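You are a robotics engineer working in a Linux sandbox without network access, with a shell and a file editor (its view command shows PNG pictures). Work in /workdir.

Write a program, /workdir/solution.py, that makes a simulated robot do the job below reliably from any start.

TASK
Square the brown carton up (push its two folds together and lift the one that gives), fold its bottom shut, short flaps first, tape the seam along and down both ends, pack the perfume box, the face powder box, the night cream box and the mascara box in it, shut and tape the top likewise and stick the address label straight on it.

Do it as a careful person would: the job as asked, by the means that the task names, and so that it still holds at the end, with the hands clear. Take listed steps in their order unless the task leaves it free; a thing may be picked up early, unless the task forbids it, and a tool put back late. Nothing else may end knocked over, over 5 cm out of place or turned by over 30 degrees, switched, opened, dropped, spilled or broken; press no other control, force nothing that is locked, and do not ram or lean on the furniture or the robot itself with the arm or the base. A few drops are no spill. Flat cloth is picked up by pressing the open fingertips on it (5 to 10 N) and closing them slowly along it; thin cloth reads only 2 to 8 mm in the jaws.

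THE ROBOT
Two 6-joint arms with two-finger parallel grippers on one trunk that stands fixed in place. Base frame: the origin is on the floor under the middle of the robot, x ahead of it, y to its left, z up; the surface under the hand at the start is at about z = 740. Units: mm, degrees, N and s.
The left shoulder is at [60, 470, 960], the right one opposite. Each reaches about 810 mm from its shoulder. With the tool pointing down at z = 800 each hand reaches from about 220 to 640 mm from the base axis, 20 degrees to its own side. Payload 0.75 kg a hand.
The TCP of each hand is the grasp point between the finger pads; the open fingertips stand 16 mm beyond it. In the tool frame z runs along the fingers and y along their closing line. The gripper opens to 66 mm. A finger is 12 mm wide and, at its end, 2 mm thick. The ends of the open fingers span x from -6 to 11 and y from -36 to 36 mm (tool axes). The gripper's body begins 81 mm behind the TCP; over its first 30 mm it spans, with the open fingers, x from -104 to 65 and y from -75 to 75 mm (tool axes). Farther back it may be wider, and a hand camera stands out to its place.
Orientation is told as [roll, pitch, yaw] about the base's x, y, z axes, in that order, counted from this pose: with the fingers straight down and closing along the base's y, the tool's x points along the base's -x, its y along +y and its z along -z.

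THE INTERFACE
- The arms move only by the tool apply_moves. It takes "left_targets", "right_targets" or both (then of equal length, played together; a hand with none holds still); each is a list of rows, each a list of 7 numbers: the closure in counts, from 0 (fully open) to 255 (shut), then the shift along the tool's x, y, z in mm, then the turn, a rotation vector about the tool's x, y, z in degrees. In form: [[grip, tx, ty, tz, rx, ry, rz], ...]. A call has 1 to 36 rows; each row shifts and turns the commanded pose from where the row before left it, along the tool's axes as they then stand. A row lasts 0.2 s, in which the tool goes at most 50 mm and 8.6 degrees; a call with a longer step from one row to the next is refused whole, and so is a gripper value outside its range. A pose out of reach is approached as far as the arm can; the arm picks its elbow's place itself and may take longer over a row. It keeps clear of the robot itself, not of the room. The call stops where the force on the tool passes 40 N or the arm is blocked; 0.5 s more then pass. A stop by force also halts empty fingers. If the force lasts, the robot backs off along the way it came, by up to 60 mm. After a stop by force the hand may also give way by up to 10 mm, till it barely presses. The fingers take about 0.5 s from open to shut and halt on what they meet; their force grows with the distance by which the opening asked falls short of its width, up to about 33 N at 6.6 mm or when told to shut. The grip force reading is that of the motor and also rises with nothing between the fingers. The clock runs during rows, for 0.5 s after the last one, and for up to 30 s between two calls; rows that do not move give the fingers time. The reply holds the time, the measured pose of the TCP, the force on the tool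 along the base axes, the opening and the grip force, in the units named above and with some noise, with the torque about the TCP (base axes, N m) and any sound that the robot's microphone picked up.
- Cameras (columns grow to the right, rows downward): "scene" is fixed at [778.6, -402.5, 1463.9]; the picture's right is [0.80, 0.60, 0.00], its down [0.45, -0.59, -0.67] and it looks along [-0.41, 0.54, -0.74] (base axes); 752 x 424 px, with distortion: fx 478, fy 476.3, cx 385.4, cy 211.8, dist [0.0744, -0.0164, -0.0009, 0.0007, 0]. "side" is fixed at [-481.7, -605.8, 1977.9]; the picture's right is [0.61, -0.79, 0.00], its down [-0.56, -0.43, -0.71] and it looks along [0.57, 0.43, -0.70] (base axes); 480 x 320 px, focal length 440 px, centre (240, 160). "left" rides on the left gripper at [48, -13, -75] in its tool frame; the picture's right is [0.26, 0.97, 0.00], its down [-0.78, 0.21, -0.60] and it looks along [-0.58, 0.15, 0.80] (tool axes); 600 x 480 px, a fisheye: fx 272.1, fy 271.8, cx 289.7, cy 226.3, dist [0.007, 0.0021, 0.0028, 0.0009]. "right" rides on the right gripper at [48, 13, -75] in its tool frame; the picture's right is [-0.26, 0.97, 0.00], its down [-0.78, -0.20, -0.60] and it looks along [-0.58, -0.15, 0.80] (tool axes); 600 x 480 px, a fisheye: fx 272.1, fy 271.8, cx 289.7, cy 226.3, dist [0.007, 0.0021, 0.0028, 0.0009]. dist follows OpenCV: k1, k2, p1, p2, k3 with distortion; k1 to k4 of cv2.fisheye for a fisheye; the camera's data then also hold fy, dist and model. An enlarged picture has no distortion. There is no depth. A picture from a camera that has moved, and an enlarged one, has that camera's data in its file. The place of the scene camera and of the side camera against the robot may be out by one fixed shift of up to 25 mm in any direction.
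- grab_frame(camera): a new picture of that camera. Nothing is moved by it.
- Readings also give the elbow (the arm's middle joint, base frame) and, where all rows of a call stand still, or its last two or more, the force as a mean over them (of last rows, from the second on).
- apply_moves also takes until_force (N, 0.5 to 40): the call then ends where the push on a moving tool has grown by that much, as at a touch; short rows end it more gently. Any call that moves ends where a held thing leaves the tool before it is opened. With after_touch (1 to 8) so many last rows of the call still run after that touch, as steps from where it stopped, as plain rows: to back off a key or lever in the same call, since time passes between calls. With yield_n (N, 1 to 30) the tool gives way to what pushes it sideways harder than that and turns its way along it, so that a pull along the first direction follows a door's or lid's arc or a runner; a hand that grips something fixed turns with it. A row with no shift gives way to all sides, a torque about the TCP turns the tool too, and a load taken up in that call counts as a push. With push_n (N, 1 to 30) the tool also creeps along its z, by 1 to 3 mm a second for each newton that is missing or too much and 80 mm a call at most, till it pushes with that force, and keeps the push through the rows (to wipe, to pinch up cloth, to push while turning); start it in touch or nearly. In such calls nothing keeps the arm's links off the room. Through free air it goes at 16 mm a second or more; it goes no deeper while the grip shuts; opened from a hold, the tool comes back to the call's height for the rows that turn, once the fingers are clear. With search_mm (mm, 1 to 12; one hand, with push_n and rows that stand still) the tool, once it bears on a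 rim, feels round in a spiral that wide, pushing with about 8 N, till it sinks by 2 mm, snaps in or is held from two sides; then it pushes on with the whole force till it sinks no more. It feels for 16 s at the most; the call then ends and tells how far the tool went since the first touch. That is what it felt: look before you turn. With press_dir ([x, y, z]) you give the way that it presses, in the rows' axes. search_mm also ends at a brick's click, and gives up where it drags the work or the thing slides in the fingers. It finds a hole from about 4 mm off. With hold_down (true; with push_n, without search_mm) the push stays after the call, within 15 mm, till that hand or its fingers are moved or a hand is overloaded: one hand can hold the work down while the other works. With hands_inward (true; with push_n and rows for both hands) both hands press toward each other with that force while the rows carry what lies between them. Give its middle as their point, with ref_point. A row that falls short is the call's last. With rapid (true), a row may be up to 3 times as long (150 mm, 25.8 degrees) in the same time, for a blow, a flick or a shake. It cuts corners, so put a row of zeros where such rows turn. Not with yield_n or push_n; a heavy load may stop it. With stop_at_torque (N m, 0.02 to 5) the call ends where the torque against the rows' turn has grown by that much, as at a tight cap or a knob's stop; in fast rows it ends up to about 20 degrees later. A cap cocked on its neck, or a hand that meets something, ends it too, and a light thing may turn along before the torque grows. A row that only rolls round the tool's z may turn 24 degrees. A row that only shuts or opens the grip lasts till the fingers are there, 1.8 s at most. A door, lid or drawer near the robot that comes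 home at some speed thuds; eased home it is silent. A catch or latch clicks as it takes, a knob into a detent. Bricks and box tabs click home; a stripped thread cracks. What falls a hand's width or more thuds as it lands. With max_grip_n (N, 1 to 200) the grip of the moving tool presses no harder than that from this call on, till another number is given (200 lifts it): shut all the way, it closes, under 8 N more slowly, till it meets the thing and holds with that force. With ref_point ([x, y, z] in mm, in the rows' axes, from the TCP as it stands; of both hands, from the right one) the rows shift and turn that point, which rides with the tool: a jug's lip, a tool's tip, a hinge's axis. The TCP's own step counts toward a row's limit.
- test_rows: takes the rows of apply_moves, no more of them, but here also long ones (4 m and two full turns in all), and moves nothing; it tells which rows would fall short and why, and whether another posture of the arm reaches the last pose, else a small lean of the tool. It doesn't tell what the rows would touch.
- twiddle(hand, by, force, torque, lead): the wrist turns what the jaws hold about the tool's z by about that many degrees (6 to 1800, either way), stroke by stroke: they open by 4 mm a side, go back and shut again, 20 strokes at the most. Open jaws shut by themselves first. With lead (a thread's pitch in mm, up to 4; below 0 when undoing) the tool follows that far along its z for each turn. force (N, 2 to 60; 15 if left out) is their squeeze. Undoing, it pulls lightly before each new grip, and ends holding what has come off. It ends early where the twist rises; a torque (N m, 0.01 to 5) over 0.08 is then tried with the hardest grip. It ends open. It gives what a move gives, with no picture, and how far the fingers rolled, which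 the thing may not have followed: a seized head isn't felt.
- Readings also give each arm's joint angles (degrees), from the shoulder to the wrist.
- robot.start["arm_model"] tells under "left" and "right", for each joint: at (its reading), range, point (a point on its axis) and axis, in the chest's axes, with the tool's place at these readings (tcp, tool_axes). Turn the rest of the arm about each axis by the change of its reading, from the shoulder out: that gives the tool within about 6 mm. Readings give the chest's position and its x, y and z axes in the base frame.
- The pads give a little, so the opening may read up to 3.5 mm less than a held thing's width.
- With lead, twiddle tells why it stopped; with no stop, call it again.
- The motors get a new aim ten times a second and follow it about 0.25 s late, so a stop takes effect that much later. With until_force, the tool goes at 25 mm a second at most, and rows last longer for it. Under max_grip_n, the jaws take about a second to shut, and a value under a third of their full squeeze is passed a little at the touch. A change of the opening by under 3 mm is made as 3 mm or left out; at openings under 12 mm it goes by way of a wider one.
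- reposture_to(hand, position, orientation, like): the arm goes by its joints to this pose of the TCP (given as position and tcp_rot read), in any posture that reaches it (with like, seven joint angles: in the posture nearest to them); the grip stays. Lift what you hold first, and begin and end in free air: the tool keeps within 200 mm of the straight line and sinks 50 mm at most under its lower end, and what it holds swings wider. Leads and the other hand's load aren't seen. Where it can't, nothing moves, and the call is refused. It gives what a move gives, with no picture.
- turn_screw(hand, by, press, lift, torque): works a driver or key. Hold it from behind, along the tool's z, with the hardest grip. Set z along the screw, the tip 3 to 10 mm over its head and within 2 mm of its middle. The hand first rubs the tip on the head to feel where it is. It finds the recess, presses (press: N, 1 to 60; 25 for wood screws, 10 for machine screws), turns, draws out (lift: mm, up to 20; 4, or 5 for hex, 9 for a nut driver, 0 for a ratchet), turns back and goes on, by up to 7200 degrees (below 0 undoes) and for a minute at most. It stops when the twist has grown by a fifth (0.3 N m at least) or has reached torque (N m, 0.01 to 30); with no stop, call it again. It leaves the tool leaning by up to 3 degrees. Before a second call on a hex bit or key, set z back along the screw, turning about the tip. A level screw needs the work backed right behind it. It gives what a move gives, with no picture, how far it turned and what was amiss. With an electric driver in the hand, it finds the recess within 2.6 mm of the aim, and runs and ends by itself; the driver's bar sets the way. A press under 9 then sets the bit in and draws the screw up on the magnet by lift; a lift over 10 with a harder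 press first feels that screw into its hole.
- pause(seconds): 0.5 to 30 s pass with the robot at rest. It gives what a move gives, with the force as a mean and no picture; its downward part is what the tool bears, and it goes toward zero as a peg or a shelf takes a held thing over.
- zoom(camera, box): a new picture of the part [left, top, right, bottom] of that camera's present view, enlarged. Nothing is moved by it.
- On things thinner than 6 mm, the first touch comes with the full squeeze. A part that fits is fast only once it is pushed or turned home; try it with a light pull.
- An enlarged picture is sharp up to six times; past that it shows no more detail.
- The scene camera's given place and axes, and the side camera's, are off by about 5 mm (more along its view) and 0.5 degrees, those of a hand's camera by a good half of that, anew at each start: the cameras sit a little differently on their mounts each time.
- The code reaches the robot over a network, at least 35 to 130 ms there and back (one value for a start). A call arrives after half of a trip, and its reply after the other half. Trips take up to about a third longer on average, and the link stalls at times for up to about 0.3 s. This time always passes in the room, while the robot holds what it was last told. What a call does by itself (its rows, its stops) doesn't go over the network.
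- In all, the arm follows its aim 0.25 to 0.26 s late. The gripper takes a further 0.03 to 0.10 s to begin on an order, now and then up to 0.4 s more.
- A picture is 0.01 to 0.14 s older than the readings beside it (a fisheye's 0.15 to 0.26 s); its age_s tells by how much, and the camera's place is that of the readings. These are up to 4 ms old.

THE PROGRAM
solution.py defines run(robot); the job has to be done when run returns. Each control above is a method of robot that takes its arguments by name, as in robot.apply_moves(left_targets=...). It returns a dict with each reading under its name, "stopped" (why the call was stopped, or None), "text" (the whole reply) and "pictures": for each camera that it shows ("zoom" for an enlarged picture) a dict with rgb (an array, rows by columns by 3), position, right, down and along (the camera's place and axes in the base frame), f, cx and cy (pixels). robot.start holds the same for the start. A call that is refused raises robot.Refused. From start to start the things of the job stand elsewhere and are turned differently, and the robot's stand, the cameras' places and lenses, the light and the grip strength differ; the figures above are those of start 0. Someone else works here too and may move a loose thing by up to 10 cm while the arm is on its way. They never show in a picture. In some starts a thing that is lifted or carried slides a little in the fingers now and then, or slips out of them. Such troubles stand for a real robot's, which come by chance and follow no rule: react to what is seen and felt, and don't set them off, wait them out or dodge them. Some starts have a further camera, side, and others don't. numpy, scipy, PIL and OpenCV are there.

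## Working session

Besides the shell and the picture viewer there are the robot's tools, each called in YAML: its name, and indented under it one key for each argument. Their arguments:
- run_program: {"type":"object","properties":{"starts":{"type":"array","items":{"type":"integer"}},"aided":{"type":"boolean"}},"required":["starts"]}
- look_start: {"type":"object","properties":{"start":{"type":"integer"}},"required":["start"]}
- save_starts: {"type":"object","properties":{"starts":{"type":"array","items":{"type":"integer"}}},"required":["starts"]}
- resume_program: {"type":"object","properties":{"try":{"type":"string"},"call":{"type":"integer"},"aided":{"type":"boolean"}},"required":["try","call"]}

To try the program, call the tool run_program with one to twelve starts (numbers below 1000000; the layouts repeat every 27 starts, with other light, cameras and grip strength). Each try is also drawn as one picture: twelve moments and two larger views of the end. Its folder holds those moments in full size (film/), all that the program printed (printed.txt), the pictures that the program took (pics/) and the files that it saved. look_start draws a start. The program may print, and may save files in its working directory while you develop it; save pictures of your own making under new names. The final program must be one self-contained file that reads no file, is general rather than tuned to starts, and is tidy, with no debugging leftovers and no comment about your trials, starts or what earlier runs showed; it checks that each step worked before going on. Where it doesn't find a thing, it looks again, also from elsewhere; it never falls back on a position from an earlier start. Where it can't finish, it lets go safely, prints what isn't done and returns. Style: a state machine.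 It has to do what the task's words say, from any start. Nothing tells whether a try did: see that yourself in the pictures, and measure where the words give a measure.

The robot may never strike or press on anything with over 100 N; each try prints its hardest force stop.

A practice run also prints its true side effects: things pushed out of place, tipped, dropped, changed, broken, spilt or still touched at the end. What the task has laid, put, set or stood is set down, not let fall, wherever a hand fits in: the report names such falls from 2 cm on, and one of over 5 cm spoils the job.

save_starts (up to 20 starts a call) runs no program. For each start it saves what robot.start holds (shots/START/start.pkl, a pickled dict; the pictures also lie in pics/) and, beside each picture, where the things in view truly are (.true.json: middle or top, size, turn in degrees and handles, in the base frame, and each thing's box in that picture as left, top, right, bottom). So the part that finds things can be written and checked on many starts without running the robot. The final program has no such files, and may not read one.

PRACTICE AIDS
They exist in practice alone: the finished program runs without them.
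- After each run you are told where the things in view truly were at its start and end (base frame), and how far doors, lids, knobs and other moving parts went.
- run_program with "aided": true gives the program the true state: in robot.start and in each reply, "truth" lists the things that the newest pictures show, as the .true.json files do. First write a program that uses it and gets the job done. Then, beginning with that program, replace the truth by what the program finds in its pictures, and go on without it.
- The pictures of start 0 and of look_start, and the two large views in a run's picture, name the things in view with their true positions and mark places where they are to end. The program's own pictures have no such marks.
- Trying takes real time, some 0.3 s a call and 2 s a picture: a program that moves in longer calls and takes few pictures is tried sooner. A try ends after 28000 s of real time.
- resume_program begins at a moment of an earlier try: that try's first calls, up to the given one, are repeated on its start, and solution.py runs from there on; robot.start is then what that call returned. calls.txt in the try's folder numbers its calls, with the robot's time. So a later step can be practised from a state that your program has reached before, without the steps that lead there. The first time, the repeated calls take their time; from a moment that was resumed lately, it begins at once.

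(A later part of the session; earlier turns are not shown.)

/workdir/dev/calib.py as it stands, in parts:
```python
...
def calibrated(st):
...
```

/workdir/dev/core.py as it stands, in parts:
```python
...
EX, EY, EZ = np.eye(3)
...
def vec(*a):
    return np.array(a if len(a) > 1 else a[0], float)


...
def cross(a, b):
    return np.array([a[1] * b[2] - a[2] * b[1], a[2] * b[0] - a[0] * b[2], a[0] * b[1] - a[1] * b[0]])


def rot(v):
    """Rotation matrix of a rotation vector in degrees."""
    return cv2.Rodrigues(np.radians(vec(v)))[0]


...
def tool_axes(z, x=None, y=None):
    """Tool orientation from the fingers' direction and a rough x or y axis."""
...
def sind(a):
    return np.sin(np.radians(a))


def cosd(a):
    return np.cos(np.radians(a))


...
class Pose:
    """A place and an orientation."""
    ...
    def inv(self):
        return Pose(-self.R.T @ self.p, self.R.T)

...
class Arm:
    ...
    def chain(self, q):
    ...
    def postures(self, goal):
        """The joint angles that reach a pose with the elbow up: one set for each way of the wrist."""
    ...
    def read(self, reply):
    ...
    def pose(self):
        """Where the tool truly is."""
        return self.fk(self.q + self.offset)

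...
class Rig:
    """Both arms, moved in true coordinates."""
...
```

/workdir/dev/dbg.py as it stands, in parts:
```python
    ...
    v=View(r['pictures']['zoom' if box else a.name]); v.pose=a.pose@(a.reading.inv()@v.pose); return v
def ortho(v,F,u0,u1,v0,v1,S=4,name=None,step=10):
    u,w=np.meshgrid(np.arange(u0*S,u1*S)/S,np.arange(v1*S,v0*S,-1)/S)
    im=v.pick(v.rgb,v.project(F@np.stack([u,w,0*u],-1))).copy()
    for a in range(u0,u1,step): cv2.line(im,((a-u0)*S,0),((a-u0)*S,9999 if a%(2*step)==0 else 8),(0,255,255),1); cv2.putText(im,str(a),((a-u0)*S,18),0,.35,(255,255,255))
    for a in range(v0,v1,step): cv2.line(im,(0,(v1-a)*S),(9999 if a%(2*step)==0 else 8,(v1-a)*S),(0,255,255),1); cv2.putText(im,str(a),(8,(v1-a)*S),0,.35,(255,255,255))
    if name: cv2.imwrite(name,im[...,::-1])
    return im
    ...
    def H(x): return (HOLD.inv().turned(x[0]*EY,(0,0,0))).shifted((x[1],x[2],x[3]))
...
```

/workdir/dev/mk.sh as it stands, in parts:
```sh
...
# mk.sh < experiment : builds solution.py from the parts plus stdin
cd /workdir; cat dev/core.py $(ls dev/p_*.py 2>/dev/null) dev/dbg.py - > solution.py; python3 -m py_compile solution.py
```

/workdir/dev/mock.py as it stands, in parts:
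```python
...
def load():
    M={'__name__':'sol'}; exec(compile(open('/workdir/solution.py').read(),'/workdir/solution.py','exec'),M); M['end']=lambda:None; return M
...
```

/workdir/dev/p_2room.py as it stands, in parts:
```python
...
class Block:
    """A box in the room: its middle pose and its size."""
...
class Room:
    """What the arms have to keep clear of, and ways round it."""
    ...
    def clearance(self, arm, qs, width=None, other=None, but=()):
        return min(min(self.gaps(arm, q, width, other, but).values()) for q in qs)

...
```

```bash
cd /workdir && for r in 039 040 052 062 064 065 067 068 069 070 072; do echo "=== $r"; awk '/^def run/{p=1} p' runs/${r}_start1/solution.py; done
```

```text
=== 039
def run(robot):
    g=mkrig(robot); L,R=g.arms; room=Room(g); R.grip=170
    T=TT(g); S=station(T); print(S,heading(S),flaps(T))
    room.blocks['carton']=Block.standing(S.p,heading(S),(208,148,232))
    def G(f,d=0): return S@Pose((-70,-72,162+50),tool_axes((sind(50),0,-cosd(50)),x=-EZ)).back(d).turned(-f*EX,(0,-70,162))
    reach(room,R,[G(0,70),G(0),G(20),G(40),G(65),G(65,70)],100); g.move(R,G(0),step=12); g.set_grip(R,255); print(R.width)
    def P(z): return S@Pose((0,10,z),tool_axes((0,-sind(15),-cosd(15)),x=-EZ))@Pose(-TIP)
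    reach(room,L,[P(260),P(150)],70); print(L.width)
    g.move(L,P(200),free=True); g.move(L,P(178),step=8); g.set_grip(L,0); T=TT(g,('side',)); print(flaps(T),L.width,L.force)
    for z in (170,162,154,146):
        g.move(L,P(z),step=3,push=((0,0,-6),TIP)); T=TT(g,('side',)); print(z,flaps(T),L.width,L.force,L.pose.p-L.goal.p)
    for f in (15,35):
        g.move(R,G(f),turn=3); T=TT(g,('side',)); print(f,flaps(T),R.width,R.force,R.pose.p-R.goal.p)
    g.set_grip(L,110); g.move(L,P(260)); T=TT(g,('side',)); print('L out',flaps(T))
    g.move(L,P(260).shifted((-50,120,20)))
    for f in (50,65):
        g.move(R,G(f),turn=3); T=TT(g,('side',)); print(f,flaps(T),R.width,R.force,R.pose.p-R.goal.p)
    g.move(R,G(40),turn=3); g.set_grip(R,200); g.move(R,G(40,70),step=12); T=TT(g); print('R out',flaps(T),station(T),heading(station(T)))
    end()
=== 040
def run(robot):
    g=mkrig(robot); L,R=g.arms; room=Room(g)
    T=TT(g); S=station(T); print(S,heading(S),flaps(T))
    room.blocks['carton']=Block.standing(S.p,heading(S),(208,148,232))
    def at(a,f,off=0,s=-35):
        n=EY*a.side; lam=np.interp(f,[0,90],[55,40]); up=-n*sind(f)+EZ*cosd(f); out=n*cosd(f)+EZ*sind(f)
        return S@Pose(vec(s,70*a.side,162)+up*52+out*(6+off),tool_axes(-n*sind(lam)-EZ*cosd(lam),x=-EZ))@Pose(-TIP)
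    def F(a,f,N): return (S.R@(-N*(EY*a.side*cosd(f)+EZ*sind(f))),TIP)
    reach(room,R,[at(R,26,50),at(R,26),at(R,45),at(R,90)],255); reach(room,L,[at(L,0,50),at(L,0),at(L,45),at(L,90)],255)
    g.move_both([at(L,0,10)],[at(R,26,10)],free=True)
    K=[(0,26,0,0),(6,52,5,6),(35,66,7,7),(65,80,7,7),(90,90,7,7)]
    for k0,k1 in zip(K,K[1:]):
        ks=[vec(k0)+(vec(k1)-k0)*t for t in list(np.linspace(0,1,7))+[1]]
        g.play({a:[at(a,k[i]) for k in ks] for i,a in enumerate(g.arms)},pushes={a:[F(a,k[i],k[2+i]) for k in ks] for i,a in enumerate(g.arms)})
        T=TT(g,('side',)); print(k1,flaps(T),L.force,L.pose.p-L.goal.p,R.force,R.pose.p-R.goal.p)
    g.play({R:[at(R,f) for f in np.linspace(90,25,10)]}); T=TT(g); S=station(T); print(flaps(T),S,heading(S))
    def H1(f): return S@Pose(vec(62,-50,162)+vec(0,sind(f),cosd(f))*50+vec(0,-cosd(f),sind(f))*4,tool_axes((cosd(54)*cosd(48),sind(54)*cosd(48),-sind(48)),x=-EZ))@Pose(-TIP)
    g.move(R,H1(25),grip=0,free=True); fs=list(np.linspace(25,90,12))+[90]
    g.play({R:[H1(f) for f in fs]},pushes={R:[((0,0,-np.interp(f,[45,90],[0,12])),TIP) for f in fs]})
    T=TT(g,('side',)); print('hold',flaps(T),R.force,R.pose.p-R.goal.p)
    g.move(L,L.goal.back(60)); T=TT(g); S=station(T); print('L off',flaps(T),S,heading(S),R.force,R.pose.p-R.goal.p)
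    room.blocks['carton']=Block.standing(S.p,heading(S),(208,148,170))
    take_gun(g,room); show(g,'gun')
    w=[gunp((-135,0,116),68,EX),gunp((-116,0,116),68,EX),gunp((-116,0,166),68,EX),gunp((-104,0,178),75,EX),gunp((60,0,178),70,EX),gunp((104,0,178),50,EX),gunp((116,0,111),45,EX)]
    print(reach(room,L,[S@p@HOLD for p in w])); g.move(L,L.goal,free=True); T=TT(g); print(T['red tape gun'],S@w[0]@vec(-139.3,52.7,0))
    end()
=== 052
def run(robot):
    global HOLD
    g=mkrig(robot); L,R=g.arms; room=Room(g)
    T=TT(g); S=station(T); room.blocks['carton']=Block.standing(S.p,heading(S),(208,148,170))
    take_gun2(g,room,Pose((331,392,769))); print(L.q,L.width)
    W=lambda s,z,a: S@gunp((s,0,z),a,EX)@HOLD
    g.move(L,W(-160,210,125),W(-140,112,125),step=20,turn=4); g.move(L,L.goal,free=True); print(L.q,room.gaps(L,L.q_goal,None,room.partner(L)))
    HOLD=gunhold(g,TT(g),'start'); carry_gun(room,L); RC=HOLD.inv().p
    def rep(t,pic=0):
        T=TT(g,('scene',)); 
        print(t,'read',S.inv()@(L.pose@RC),'true',trueroller(T,S),'F',S.R.T@L.force,'w',L.width,'c',S.inv()@station(T).p,last)
        if pic: T=szoom(g,L.pose@RC,55,'scene')
    def to(s,z,a,f=(0,0),step=4,pic=0):
        nonlocal last
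        g.move(L,W(s,z,a),step=step,turn=3,push=(S.R@(f[0],0,f[1]),RC)); last=says(g); rep((s,z,a),pic)
    last=0
    to(-130,110,125); to(-113,110,125,(3,0)); to(-113,125,125,(3,1)); to(-113,160,120,(3,2),pic=1); to(-114,186,110,(0,3)); to(-92,184,105,(2,1)); to(-88,178,105,(1,-3)); to(-55,178,95,(1,-3))
    P2=S@Pose((-20,-56,166),tool_axes((0,sind(45),-cosd(45)),x=-EZ))@Pose(-TIP)
    g.move(R,R.pose.shifted((0,0,15)),step=5)
    g.move(R,P2.shifted((0,0,15)),step=15); g.move(R,P2,P2,step=5,push=((0,0,-12),TIP)); print(room.gaps(R,R.q+R.offset,None,room.partner(R)))
    to(30,178,75,(1,-3),5); to(104,178,40,(1.5,-3),5); to(114,174,36,(1,-1)); to(116,160,33,(-2,-1)); to(115,135,32,(-3,-1)); to(115,108,32,(-3,-1),pic=1)
    for a in (42,50,56,62,70): to(115,108,a,(-3,-1),pic=a in(56,70))
    to(150,108,70,pic=1); to(150,215,70,step=10,pic=1)
    end()
=== 062
def run(robot):
  try:
    global HOLD
    g=mkrig(robot); L,R=g.arms; room=Room(g); HOLD=Pose((234.2,-32.8,0)).inv()@GRIP
    T=TT(g); S=station(T)
    HOLD=gunhold(g,T,'start'); carry_gun(room,L); RC=HOLD.inv().p; print(L.q)
    st={'t':0}
    W=lambda s,z,a: S@gunp((s,st['t'],z),a,EX)@HOLD
    def to(s,z,a,f=(0,0),step=5,pic=0):
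        why=g.move(L,W(s,z,a),step=step,turn=3,push=(S.R@(f[0],0,f[1]),RC)); T=TT(g,('scene',)); G=S.inv()@L.pose@HOLD.inv(); tr=trueroller(T,S)
        print(vec(s,z,a),vec(f),'read',G.p,round(np.degrees(np.arctan2(-G.R[2,0],-G.R[0,0])),1),'true',tr,'F',S.R.T@L.force,'w',L.width,(S.inv()@station(T).p)[:2],heard())
        if pic: szoom(g,L.pose@RC,45,'side')
        if why or abs(tr[1])>18: raise Trouble(why)
        return G.p
    for f in (3,6,8,10): to(-116,112,80,(f,0))
    to(-116,125,80,(10,2)); to(-116,140,80,(9,3));to(-116,155,80,(7,3),pic=1); to(-116,168,80,(2,3)); to(-114,186,80,(0,3)); to(-98,184,82,(1,1)); to(-94,178,82,(2,-4)); to(-50,178,85,(3,-4),pic=1)
    P2=S@Pose((5,-56,166),tool_axes((0,sind(55),-cosd(55)),x=-EZ))@Pose(-TIP)
    g.move(R,R.pose.shifted((0,0,15)),step=5)
    g.move(R,P2.shifted((0,0,15)),step=15); g.move(R,P2,P2,step=5,push=((0,0,-16),TIP))
    to(0,178,68,(4,-4),8); to(50,178,50,(4,-4),8); st['t']=-4; to(90,178,32,(5,-4),7)
    for f in (5,6,7,8,9):
        p=to(114,176,27,(f,-3),5)
        if p[0]>112: break
    to(116,162,25,(-3,-3),4); to(116,156,25,(-8,-3),3); to(116,144,25,(-10,-4),3); to(116,130,25,(-10,-4),3); to(116,116,25,(-10,-4),3,1)
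  finally: end()
=== 064
def run(robot):
  try:
    global HOLD
    g=mkrig(robot); L,R=g.arms; room=Room(g); HOLD=Pose((234.2,-32.8,0)).inv()@GRIP
    T=TT(g); S=station(T); szoom(g,S@(-104,0,140),45,'scene')
    HOLD=gunhold(g,T,'start'); carry_gun(room,L); RC=HOLD.inv().p
    st={'t':0}
    W=lambda s,z,a: S@gunp((s,st['t'],z),a,EX)@HOLD
    def to(s,z,a,f=(0,0),step=5,pic=0):
        why=g.move(L,W(s,z,a),step=step,turn=3,push=(S.R@(f[0],0,f[1]),RC)); T=TT(g,('scene',)); G=S.inv()@L.pose@HOLD.inv(); tr=trueroller(T,S)
        print(vec(s,z,a),vec(f),'read',G.p,round(np.degrees(np.arctan2(-G.R[2,0],-G.R[0,0])),1),'true',tr,'F',S.R.T@L.force,'w',L.width,(S.inv()@station(T).p)[:2],heard())
        if pic: szoom(g,L.pose@RC,45,pic)
        if why or abs(tr[1])>22: raise Trouble(why)
        return G.p
    P2=S@Pose((15,-61,166),tool_axes((0,sind(55),-cosd(55)),x=-EZ))@Pose(-TIP)
    g.move(R,R.pose.shifted((0,0,15)),step=5)
    g.move(R,P2.shifted(S.R@(25,-10,15)),P2.shifted((0,0,10)),step=15); g.move(R,P2,P2,step=5,push=((0,0,-18),TIP))
    D=3
    for s,a in ((-55,78),(-20,70),(15,60),(50,48),(80,35),(98,28)):
        p=to(s,178,a,(D,-6),7); D=np.clip(D+.2*(s-p[0]),0,9)
    for k in range(6):
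        p=to(114,176,26,(D,-5),4)
        if p[0]>111: break
        D+=1
    to(116,162,25,(-3,-3),4); to(116,156,25,(-8,-3),3); to(116,144,25,(-9,-4),3); to(116,130,25,(-9,-4),3); to(116,116,25,(-9,-4),3,'scene')
  finally: end()
=== 065
def run(robot):
  try:
    global HOLD
    g=mkrig(robot); L,R=g.arms; room=Room(g); HOLD=Pose((234.2,-32.8,0)).inv()@GRIP
    T=TT(g); S=station(T)
    carry_gun(room,L); RC=HOLD.inv().p
    W=lambda s,z,a: S@gunp((s,0,z),a,EX)@HOLD
    def to(s,z,a,f=(0,0),step=5,pic=0):
        why=g.move(L,W(s,z,a),step=step,turn=3,push=(S.R@(f[0],0,f[1]),RC)); T=TT(g,('scene',)); G=S.inv()@L.pose@HOLD.inv(); tr=trueroller(T,S)
        print(vec(s,z,a),vec(f),'read',G.p,round(np.degrees(np.arctan2(-G.R[2,0],-G.R[0,0])),1),'true',tr,'F',S.R.T@L.force,'w',L.width,(S.inv()@station(T).p)[:2],heard())
        if pic: szoom(g,L.pose@RC,45,pic)
        return G.p
    to(116,140,25,(-9,-1),3); to(116,128,25,(-9,-1),3)
    for a in (35,42,48,54,60,66): to(116,128,a,(-5,-1),3)
    to(150,135,60); to(150,260,60,step=15)
    g.move(R,R.pose.shifted((0,0,20)),R.pose.shifted((0,-150,100)),step=15)
    szoom(g,S@(0,0,140),80,'scene'); szoom(g,S@(0,0,140),50,'side')
    P=lookp(R,S@(190,-190,270),S@(104,0,130),-EZ); room.blocks['c']=Block(S@Pose((0,0,83)),(210,150,166))
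    print(R.postures(P)); reach(room,R,[P,P.back(5)],but=()); zoomat(g,R,S@(104,0,130),90)
  finally: end()
=== 067
def run(robot):
  try:
    global HOLD
    g=mkrig(robot); L,R=g.arms; room=Room(g); HOLD=Pose((234.2,-32.8,0)).inv()@GRIP; carry_gun(room,L)
    L.aim=L.reading; L.guess_aim(); T=TT(g); S=station(T); world(g,room,T)
    q=L.q_goal.copy(); q[2]-=8; g.glide(L,q,None); q[4]+=35; g.glide(L,q,None); q[1]=30; q[2]=70; print(g.glide(L,q,None),L.q)
    roll,up=gunpath(Pose((331,392,769)))
    g.move(L,up,step=20,turn=4,free=True); print(L.q); g.move(L,roll[-1].shifted((0,0,5)),step=15,turn=4); print(TT(g).get('red tape gun'))
    L.load=(0.1,L.load[1]); g.play({L:roll[::-1]}); print(TT(g).get('red tape gun')); g.set_grip(L,0); L.load=(0,np.zeros(3)); room.carried[L]=np.zeros((0,4))
    g.move(L,roll[0].back(120)); print(TT(g).get('red tape gun'),heard())
    room.blocks['carton']=Block.standing(S.p,heading(S),(208,148,168))
    S1=Pose((410,60,TABLE),rot(22*EZ))
    def hand(a,C,th,flip,z,off=0,p=38):
        y=rot(th*EY)@EX*flip; d=vec(0,-a.side*cosd(p),-sind(p)); d=d-(d@y)*y
        return C@Pose((0,a.side*(74+off),z),tool_axes(d,y=y))@Pose(-TIP)
    def keys(sg): return [(S,0,106),(S,0,135)]+[(S.toward(S1,t),sg*180*t,170) for t in np.linspace(0,1,37)]+[(S1,sg*180,90),(S1,sg*180,60)]
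    best=None
    for sg in (1,-1):
        try: c={a:room.choose(a,[dense([hand(a,S,0,f,106,40)]+[hand(a,C,th,f,z) for C,th,z in keys(sg)]+[hand(a,S1,sg*180,f,60,40)]) for f in (1,-1)],66,but=('carton',)) for a in g.arms}
        except Trouble as e: print(sg,e); continue
        print(sg,[(round(c[a][2]),c[a][1][0],c[a][1][-1]) for a in g.arms]); sc=min(c[a][2] for a in g.arms)
        if best is None or sc>best[0]: best=sc,sg,c
    _,sg,c=best; fl={a:np.sign(c[a][0][0].R[:,1]@S.R[:,0]) for a in g.arms}
    for a in g.arms: room.travel(a,c[a][1][0],0)
    g.move_both(*[[hand(a,S,0,fl[a],106,10)] for a in g.arms],step=12,free=True)
    def play(ks,N):
        g.play({a:[hand(a,C,th,fl[a],z) for C,th,z in ks] for a in g.arms},pushes={a:[(-a.side*n*C.R[:,1],TIP) for (C,th,z),n in zip(ks,np.broadcast_to(N,len(ks)))] for a in g.arms})
        T=TT(g); C=cpose(T); print(ks[-1][1:],C.p,C.R[:,2],[(S.inv()@a.pose@TIP,a.force) for a in g.arms],heard())
    play([(S,0,106)]*6,np.linspace(0,9,6)); play([(S,0,z) for z in np.linspace(106,170,9)],9)
    K=keys(sg)[2:-2]; play(K[:19],9); play(K[19:],9); play([(S1,sg*180,z) for z in np.linspace(170,56,16)],9); play([(S1,sg*180,56)]*6,np.linspace(9,-1,6))
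    g.move_both(*[[hand(a,S1,sg*180,fl[a],60,40)] for a in g.arms],step=12); T=TT(g); print(flaps(T),station(T),heading(station(T)),heard())
  finally: end()
=== 068
def run(robot):
  try:
    global HOLD
    g=mkrig(robot); L,R=g.arms; room=Room(g); HOLD=Pose((234.2,-32.8,0)).inv()@GRIP; carry_gun(room,L)
    T=TT(g); S=station(T); world(g,room,T); print(S,heading(S),L.q,R.q)
    room.blocks['carton']=Block.standing(S.p,heading(S),(208,148,168))
    roll,up=gunpath(Pose((331,392,769)))
    print(g.move(L,L.goal.shifted((-90,0,40)),step=15),L.q)
    print(g.move(L,up,step=20,turn=4,free=True),L.q); g.move(L,roll[-1].shifted((0,0,5)),step=15,turn=4)
    L.load=(0.1,L.load[1]); g.play({L:roll[::-1]}); g.set_grip(L,0); L.load=(0,np.zeros(3)); room.carried[L]=np.zeros((0,4))
    g.move(L,roll[0].back(120)); T=TT(g); print(T.get('red tape gun'),heard()); S=station(T); print(S,heading(S))
    S1=Pose((410,60,TABLE),rot(22*EZ))
    def hand(a,C,th,flip,z,off=0,p=38):
        y=rot(th*EY)@EX*flip; d=vec(0,-a.side*cosd(p),-sind(p)); d=d-(d@y)*y
        return C@Pose((0,a.side*(74+off),z),tool_axes(d,y=y))@Pose(-TIP)
    def keys(sg): return [(S,0,106),(S,0,135)]+[(S.toward(S1,t),sg*180*t,170) for t in np.linspace(0,1,37)]+[(S1,sg*180,90),(S1,sg*180,60)]
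    sg=1
    c={a:room.choose(a,[dense([hand(a,S,0,f,106,40)]+[hand(a,C,th,f,z) for C,th,z in keys(sg)]+[hand(a,S1,sg*180,f,60,40)]) for f in (1,-1)],66,but=('carton',)) for a in g.arms}
    fl={a:np.sign(c[a][0][0].R[:,1]@S.R[:,0]) for a in g.arms}
    for a in g.arms: room.travel(a,c[a][1][0],0)
    g.move_both(*[[hand(a,S,0,fl[a],106,10)] for a in g.arms],step=12,free=True)
    def play(ks,N):
        g.play({a:[hand(a,C,th,fl[a],z) for C,th,z in ks] for a in g.arms},pushes={a:[(-a.side*n*C.R[:,1],TIP) for (C,th,z),n in zip(ks,np.broadcast_to(N,len(ks)))] for a in g.arms})
        T=TT(g); C=S.inv()@cpose(T); print(ks[-1][1:],C.p,C.R[:,2]*100,[(S.inv()@a.pose@TIP,a.force) for a in g.arms],heard()); return C
    N=14
    play([(S,0,106)]*6,np.linspace(0,N,6)); C=play([(S,0,z) for z in np.linspace(106,170,9)],N)
    if C.p[2]<150: return
    K=keys(sg)[2:-2]; play(K[:10],N); play(K[10:19],N); play(K[19:28],N); play(K[28:],N); play([(S1,sg*180,z) for z in np.linspace(170,56,16)],N); play([(S1,sg*180,56)]*6,np.linspace(N,-1,6))
    g.move_both(*[[hand(a,S1,sg*180,fl[a],60,40)] for a in g.arms],step=12); T=TT(g); print(flaps(T),station(T),heading(station(T)),heard())
  finally: end()
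=== 069
def run(robot):
  try:
    g=mkrig(robot); L,R=g.arms; room=Room(g)
    T=TT(g); S=station(T)
    fl={a:np.sign(a.pose.R[:,1]@S.R[:,0]) for a in g.arms}
    def hand(a,z,p,off=0):
        return S@Pose((0,a.side*(74+off),z),tool_axes(vec(0,-a.side*cosd(p),-sind(p)),y=EX*fl[a]))@Pose(-TIP)
    def play(zs,p,N):
        g.play({a:[hand(a,z,p) for z in zs] for a in g.arms},pushes={a:[(-a.side*n*S.R[:,1],TIP) for n in np.broadcast_to(N,len(zs))] for a in g.arms})
        T=TT(g,('side',)); C=S.inv()@cpose(T); print(p,zs[-1],C.p,C.R[:,2]*100,[(S.inv()@a.pose@TIP,S.R.T@a.force) for a in g.arms],heard()); return C
    play([106]*6,38,np.linspace(0,14,6))
    for z in (112,118,124,130): play([z-3,z],38,14)
    for k in range(2): play([130]*5,38,14)
    play([130]*5,38,28); play([136,142],38,28); play([142]*5,38,28)
    play(np.linspace(142,106,6),38,np.linspace(14,0,6))
    g.move_both(*[[hand(a,106,38,15)] for a in g.arms],step=12); S=station(TT(g))
    g.move_both(*[[hand(a,110,15,10)] for a in g.arms],step=12)
    play([110]*6,15,np.linspace(0,14,6)); play([116,122,128,134],15,14); play([134]*5,15,14)
  finally: end()
=== 070
def run(robot):
  try:
    g=mkrig(robot); L,R=g.arms; room=Room(g)
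    T=TT(g); S=station(T); world(g,room,T)
    fl={a:np.sign(a.pose.R[:,1]@S.R[:,0]) for a in g.arms}
    S1=Pose((410,60,TABLE),rot(22*EZ))
    def hand(a,C,th,z,p,off=0):
        Q=rot(th*EY); return C@Pose((0,a.side*(74+off),z),Q@tool_axes(vec(0,-a.side*cosd(p),-sind(p)),y=EX*fl[a]))@Pose(-TIP)
    def play(ks,N):
        g.play({a:[hand(a,*k) for k in ks] for a in g.arms},pushes={a:[(-a.side*n*k[0].R[:,1],TIP) for k,n in zip(ks,np.broadcast_to(N,len(ks)))] for a in g.arms})
        T=TT(g,('side',)); C=ks[-1][0].inv()@cpose(T); print(ks[-1][1:],C.p,C.R[:,2]*100,[(ks[-1][0].inv()@a.pose@TIP,a.q[4].round()) for a in g.arms],heard()); return C
    K=[(S.toward(S1,t),180*t,165,np.interp(t,[0,.3,1],[12,8,-12])) for t in np.linspace(0,1,37)]
    for a in g.arms:
        qs=a.follow([hand(a,S,0,116,12)]+[hand(a,*k) for k in K]+[hand(a,S1,180,60,-25)],a.q_goal); print(None if qs is None else (qs[::8],room.clearance(a,qs,66)))
    g.move_both(*[[hand(a,S,0,116,12,10)] for a in g.arms],step=12,free=True)
    N=12
    play([(S,0,116,12)]*6,np.linspace(0,N,6)); C=play([(S,0,z,12) for z in np.linspace(116,165,9)],N)
    if C.p[2]<150: return
    for i in range(0,37,9): play(K[i:i+10],N)
    for p in (20,28,36): play([(S1,180,165-(p-12)*4+32*(1-t),-(p-8*(1-t))) for t in np.linspace(0,1,6)],N)
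    play([(S1,180,z,-36) for z in np.linspace(69,48,6)],N); play([(S1,180,48,-36)]*6,np.linspace(N,-1,6))
    g.move_both(*[[hand(a,S1,180,60,-36,40)] for a in g.arms],step=12); T=TT(g); print(flaps(T),station(T),heading(station(T)),heard())
  finally: end()
=== 072
def run(robot):
  try:
    g=Rig(robot); room=Room(g); rnd=np.random.default_rng(int(abs(g.left.q).sum()*10))
    room.blocks['low']=Block(Pose((700,0,790)),(1000,3000,100)); room.blocks['poster']=Block(Pose((880,0,900)),(400,3000,400))
    T=truth(g,'scene',None,0); T.update({t['name'].replace('brown carton','c'):t for t in robot.start['truth']})
    c=(vec(T['c left wall']['centre'])*140+vec(T['c back wall']['centre'])*200)/340
    out={'start':{k:v for k,v in robot.start.items() if k!='pictures'},'views':[],'scene':robot.start['pictures']['scene']}
    PARK=vec(0,-20,100,0,80,0)
    def shot(a):
        g.note(robot.pause(seconds=.5)); r=robot.grab_frame(camera=a.name)
        out['views'].append(dict(arm=a.name,q=a.q.copy(),q_aim=a.q_aim.copy(),lag=a.lag.copy(),reading=(a.reading.p,a.reading.R),pic=r['pictures'][a.name],truth=r.get('truth'),width=a.width,other=[b.q.copy() for b in g.arms if b is not a][0]))
    for a in g.arms: room.travel(a,PARK,0); shot(a)
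    for a in g.arms:
        qs=[]
        while len(qs)<15:
            tilt,az=rnd.uniform(0,50),rnd.uniform(-180,180); d=vec(sind(tilt)*cosd(az),sind(tilt)*sind(az),cosd(tilt))
            P=lookp(a,c+d*rnd.uniform(270,360),c,rot(rnd.uniform(-180,180)*EZ)@EX)
            for q in a.postures(P):
                if abs(q[4])>25 and np.all(np.abs(q[[3,5]])<165) and q[4]<118 and q[4]>-95 and q[1]<50 and room.clearance(a,[q],66,room.partner(a))>40 and (q[4]>0 or rnd.random()<.3): qs.append(q); break
        qs.sort(key=lambda q:(q[4]<0,q[3]))
        for q in qs:
            try: room.travel(a,q); shot(a)
            except Trouble as e: print(e)
        room.travel(a,PARK)
    out['scene2']=robot.grab_frame(camera='scene')['pictures']['scene']
    pickle.dump(out,open('cal.pkl','wb'))
  finally: end()
```

View /workdir/v/layouts.png

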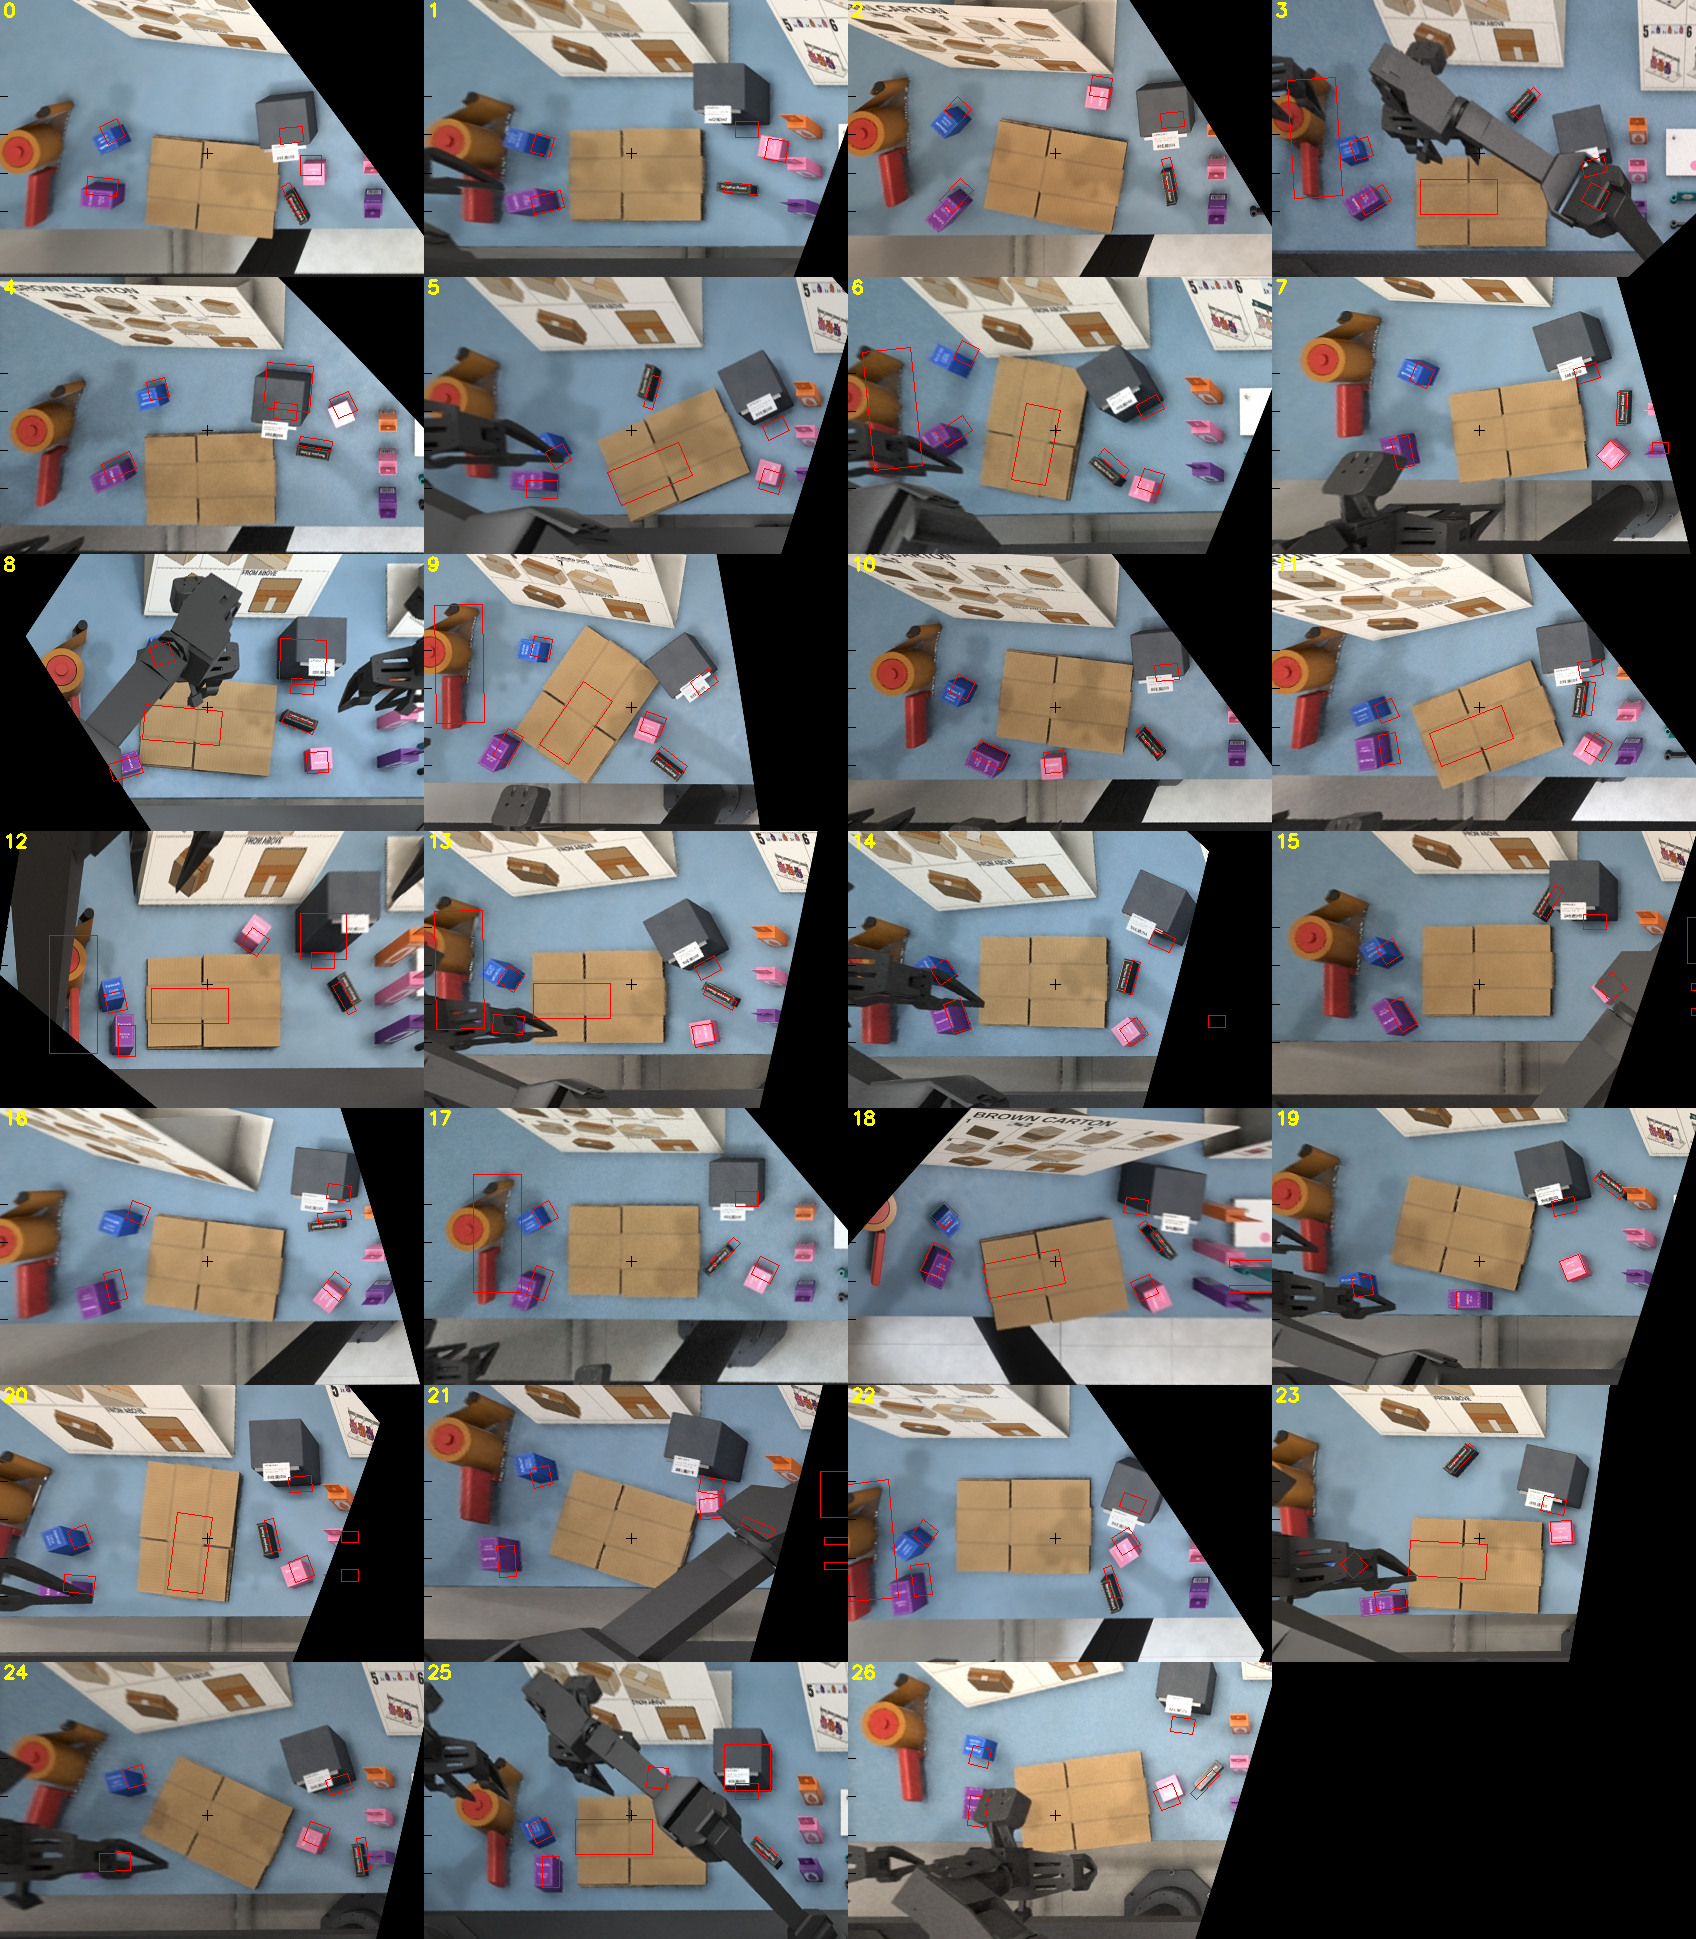

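View /workdir/runs/059_start1/pics/282_left.png

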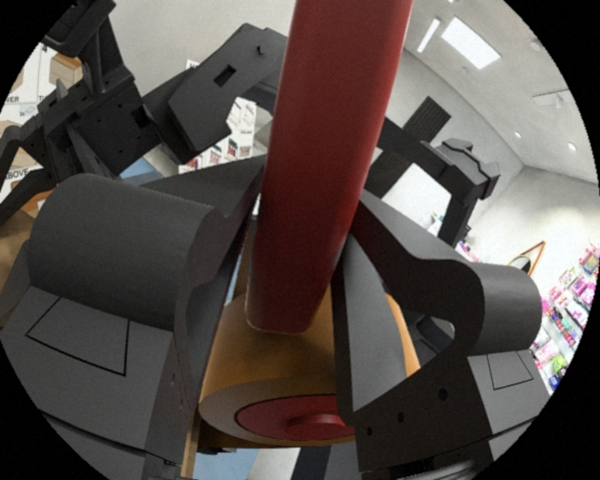

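```bash
cd /workdir && cp /tmp/c2.py dev/c2.py && cat > /tmp/design.py <<'E'
exec(open('/workdir/dev/calib.py').read())
import itertools
class FakeRobot: start=pickle.load(open('/workdir/shots/1/start.pkl','rb'))
g=Rig(FakeRobot); room=Room(g); L=g.left
room.blocks['low']=Block(Pose((700,0,790)),(1000,3000,100)); room.blocks['poster']=Block(Pose((880,0,900)),(400,3000,400))
def looking(arm,target,distance,tilt,azimuth,roll):
    away=rot(arm.side*azimuth*EZ)@vec(sind(tilt),0,cosd(tilt))
    back=rot(arm.side*roll*EZ)@((arm.points[1]-target)*(1,1,0))
    return Pose(target+distance*away,tool_axes(-away,x=back)@rot(16*EY))@Pose((-48,13*arm.side,75))
SP=vec(1,.7,.8,2,1.2,4,2,2,2,.25,.25,.25)
def jac(q,c):
    P,pts,ax=L.chain(q); cam=P@vec(48,-13,-75); J=np.zeros((6,15))
    for i in range(6): J[:3,i]=np.radians(1)*np.cross(ax[i],c-pts[i]); J[3:,i]=ax[i]
    J[:3,6:9]=P.R
    for i in range(3): J[:3,9+i]=np.radians(1)*np.cross(P.R[:,i],c-cam); J[3:,9+i]=P.R[:,i]
    J[0,12]=J[1,13]=J[5,14]=1
    return J/vec(.3,.3,.7,.2,.2,.1)[:,None]
C=[vec(x,y,748) for x,y in((390,30),(450,100),(450,-40),(520,20))]
cand=[]
for tilt,az,roll in itertools.product((0,20,35,50),range(-180,180,30),range(-150,181,30)):
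    if tilt==0 and az: continue
    qs=[]
    for c in C:
        ok=[q for q in L.postures(looking(L,c,310,tilt,az,roll)) if 22<q[4]<120 and np.all(np.abs(q[[3,5]])<160) and q[1]<50 and room.clearance(L,[q],66)>30]
        qs.append(ok[0] if ok else None)
    if sum(q is not None for q in qs)>=3: cand.append(((tilt,az,roll),qs,[np.zeros((15,15)) if q is None else jac(q,c).T@jac(q,c) for q,c in zip(qs,C)]))
print(len(cand))
rnd=np.random.default_rng(0); W=[]
while len(W)<60:
    P=Pose((rnd.uniform(300,560),rnd.uniform(-50,350),rnd.uniform(760,1000)),tool_axes(rnd.normal(size=3)*.7+(0,-.5,-1),x=rnd.normal(size=3)))
    for q in L.postures(P)[:1]: W.append(jac(q,P.p)[:3,:6]*vec(.3,.3,.7)[:,None])
W=np.vstack(W); Q=W.T@W/60
prior=np.diag(1/np.r_[SP,3,3,1]**2)
def cost(ix): return np.mean([np.sqrt(np.trace(Q@np.linalg.inv(prior+sum(cand[i][2][k] for i in ix))[:6,:6])) for k in range(4)])
for n in (6,8,10):
    ix=list(rnd.choice(len(cand),n))
    for it in range(3):
        for k in range(n): ix[k]=min((i for i in range(len(cand)) if i not in ix[:k]+ix[k+1:]),key=lambda i:cost(ix[:k]+[i]+ix[k+1:]))
    print(n,cost(ix))
    for i in sorted(ix,key=lambda i:[q for q in cand[i][1] if q is not None][0][3]): print('  ',cand[i][0],[q for q in cand[i][1] if q is not None][0].round(),[int(q is not None) for q in cand[i][1]])
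E
time python3 /tmp/design.py
```

```text
81
6 2.343184541226193
   (35, 150, -150) [ 80.   7. 126. -77.  39. -60.] [1, 1, 1, 1]
   (35, -180, -120) [ 87.  30.  89. -55.  72. -61.] [1, 1, 1, 1]
   (50, -180, 30) [ 83.  30.  83. -38.  76.  66.] [1, 1, 1, 1]
   (20, 60, 150) [ 33.  21.  88.  36.  63. 119.] [1, 1, 1, 1]
   (50, 90, -30) [ 25.  16. 106.  41.  53. -79.] [1, 1, 1, 1]
   (35, 120, 120) [ 34.   2. 130.  69.  33.  36.] [1, 1, 1, 1]
8 2.327391773715144
   (35, 150, -150) [ 80.   7. 126. -77.  39. -60.] [1, 1, 1, 1]
   (35, -180, -120) [ 87.  30.  89. -55.  72. -61.] [1, 1, 1, 1]
   (50, -180, 30) [ 83.  30.  83. -38.  76.  66.] [1, 1, 1, 1]
   (20, 90, 90) [32. 23. 85. 34. 71. 54.] [1, 1, 1, 1]
   (50, 60, -90) [  23.   29.   84.   41.   67. -143.] [1, 1, 1, 0]
   (50, 90, -30) [ 25.  16. 106.  41.  53. -79.] [1, 1, 1, 1]
   (35, 120, 120) [ 34.   2. 130.  69.  33.  36.] [1, 1, 1, 1]
   (35, 120, 150) [ 39.  -1. 138.  94.  23.  45.] [1, 1, 0, 1]
10 2.316954489229177
   (35, 150, -150) [ 80.   7. 126. -77.  39. -60.] [1, 1, 1, 1]
   (35, -180, -120) [ 87.  30.  89. -55.  72. -61.] [1, 1, 1, 1]
   (35, -150, 180) [  82.   35.   74.  -41.   74. -144.] [1, 1, 0, 1]
   (50, -180, 30) [ 83.  30.  83. -38.  76.  66.] [1, 1, 1, 1]
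   (35, 150, 90) [ 56.  -0. 123.   3.  24.  89.] [1, 1, 1, 1]
   (20, 90, 90) [32. 23. 85. 34. 71. 54.] [1, 1, 1, 1]
   (50, 120, 0) [ 41.  -1. 129.  35.  24. -38.] [1, 1, 1, 1]
   (50, 60, -90) [  23.   29.   84.   41.   67. -143.] [1, 1, 1, 0]
   (35, 60, 180) [ 25.  20.  97.  49.  58. 135.] [1, 1, 1, 1]
   (35, 90, 180) [ 31.   4. 126.  72.  33. 109.] [1, 1, 1, 1]
real	0m1.533s
user	0m1.475s
sys	0m0.109s
```

```bash
cd /workdir && sed -i 's/looking(L,c,310/looking(L,c,285/; s/prior=np.diag(1\/np.r_\[SP,3,3,1\]\*\*2)/prior=np.diag(1\/np.r_[.05,SP[1:],9,9,3]**2)/; s/for tilt,az,roll in itertools.product((0,20,35,50)/for tilt,az,roll in itertools.product((0,15,30,45,55)/; s/if sum(q is not None for q in qs)>=3/if sum(q is not None for q in qs)>=4/; s/for n in (6,8,10)/for n in (6,8)/; s/q\[1\]<50/q[1]<55/' /tmp/design.py && python3 /tmp/design.py
```

```text
67
6 0.6952609107577781
   (30, 150, -150) [ 75.  10. 120. -68.  35. -73.] [1, 1, 1, 1]
   (30, -150, 180) [  78.   32.   79.  -38.   67. -146.] [1, 1, 1, 1]
   (45, -180, 30) [ 77.  30.  81. -34.  73.  61.] [1, 1, 1, 1]
   (45, 90, -30) [ 31.  19. 100.  34.  53. -69.] [1, 1, 1, 1]
   (30, 60, 150) [ 27.  25.  94.  50.  61. 105.] [1, 1, 1, 1]
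   (30, 120, 120) [ 37.   7. 122.  58.  32.  51.] [1, 1, 1, 1]
8 0.6418805310180185
   (30, 150, -150) [ 75.  10. 120. -68.  35. -73.] [1, 1, 1, 1]
   (30, -150, 180) [  78.   32.   79.  -38.   67. -146.] [1, 1, 1, 1]
   (45, -180, 30) [ 77.  30.  81. -34.  73.  61.] [1, 1, 1, 1]
   (15, 150, -90) [ 67.  28.  76. -26.  70. -65.] [1, 1, 1, 1]
   (45, 120, -30) [ 54.   4. 122. -13.  23. -24.] [1, 1, 1, 1]
   (45, 90, -30) [ 31.  19. 100.  34.  53. -69.] [1, 1, 1, 1]
   (30, 60, 150) [ 27.  25.  94.  50.  61. 105.] [1, 1, 1, 1]
   (30, 120, 120) [ 37.   7. 122.  58.  32.  51.] [1, 1, 1, 1]
```

```bash
cd /workdir && cat > /tmp/g1.py <<'E'
exec(open('/workdir/dev/calib.py').read())
src=open('dev/dbg.py').read(); exec(src[src.index('def ortho'):src.index('HOLD=Pose')])
ims=[]
for st in (1,4,26):
    A,S,T,x=calibrated(st); t=T['red tape gun']; H=Pose(t['handles'][0],rot(t['yaw']*EZ)); print(st,t)
    s=S[0]; s.rgb=s.v['pic']['rgb']; print(s.pose.p,H.inv()@s.pose.p)
    if st!=26:
        ims.append(np.vstack([ortho(s,H@Pose((0,0,z)),-80,260,-60,100,3,step=20) for z in (17,29)]))
cv2.imwrite('v/a.png',np.hstack(ims)[...,::-1])
E
python3 /tmp/g1.py
```

```text
1 {'name': 'red tape gun', 'centre': [424.0, 410.0, 769.0], 'size': [307.0, 125.0, 58.0], 'yaw': 0.0, 'tilt': 0, 'foot_top_z': [740.0, 798.0], 'handles': [[330.0, 393.0, 769.0]]}
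[ 314.12  447.94 1180.27] [-15.88  54.94 411.27]
4 {'name': 'red tape gun', 'centre': [449.0, 452.0, 769.0], 'size': [307.0, 125.0, 58.0], 'yaw': -5.0, 'tilt': 0, 'foot_top_z': [740.0, 798.0], 'handles': [[354.0, 444.0, 769.0]]}
[ 305.44  453.15 1185.42] [-49.17   4.88 416.42]
26 {'name': 'red tape gun', 'centre': [619.0, 449.0, 769.0], 'size': [307.0, 125.0, 58.0], 'yaw': 5.0, 'tilt': 0, 'foot_top_z': [740.0, 798.0], 'handles': [[528.0, 424.0, 769.0]]}
[ 305.02  450.49 1183.13] [-219.82   45.83  414.13]
```

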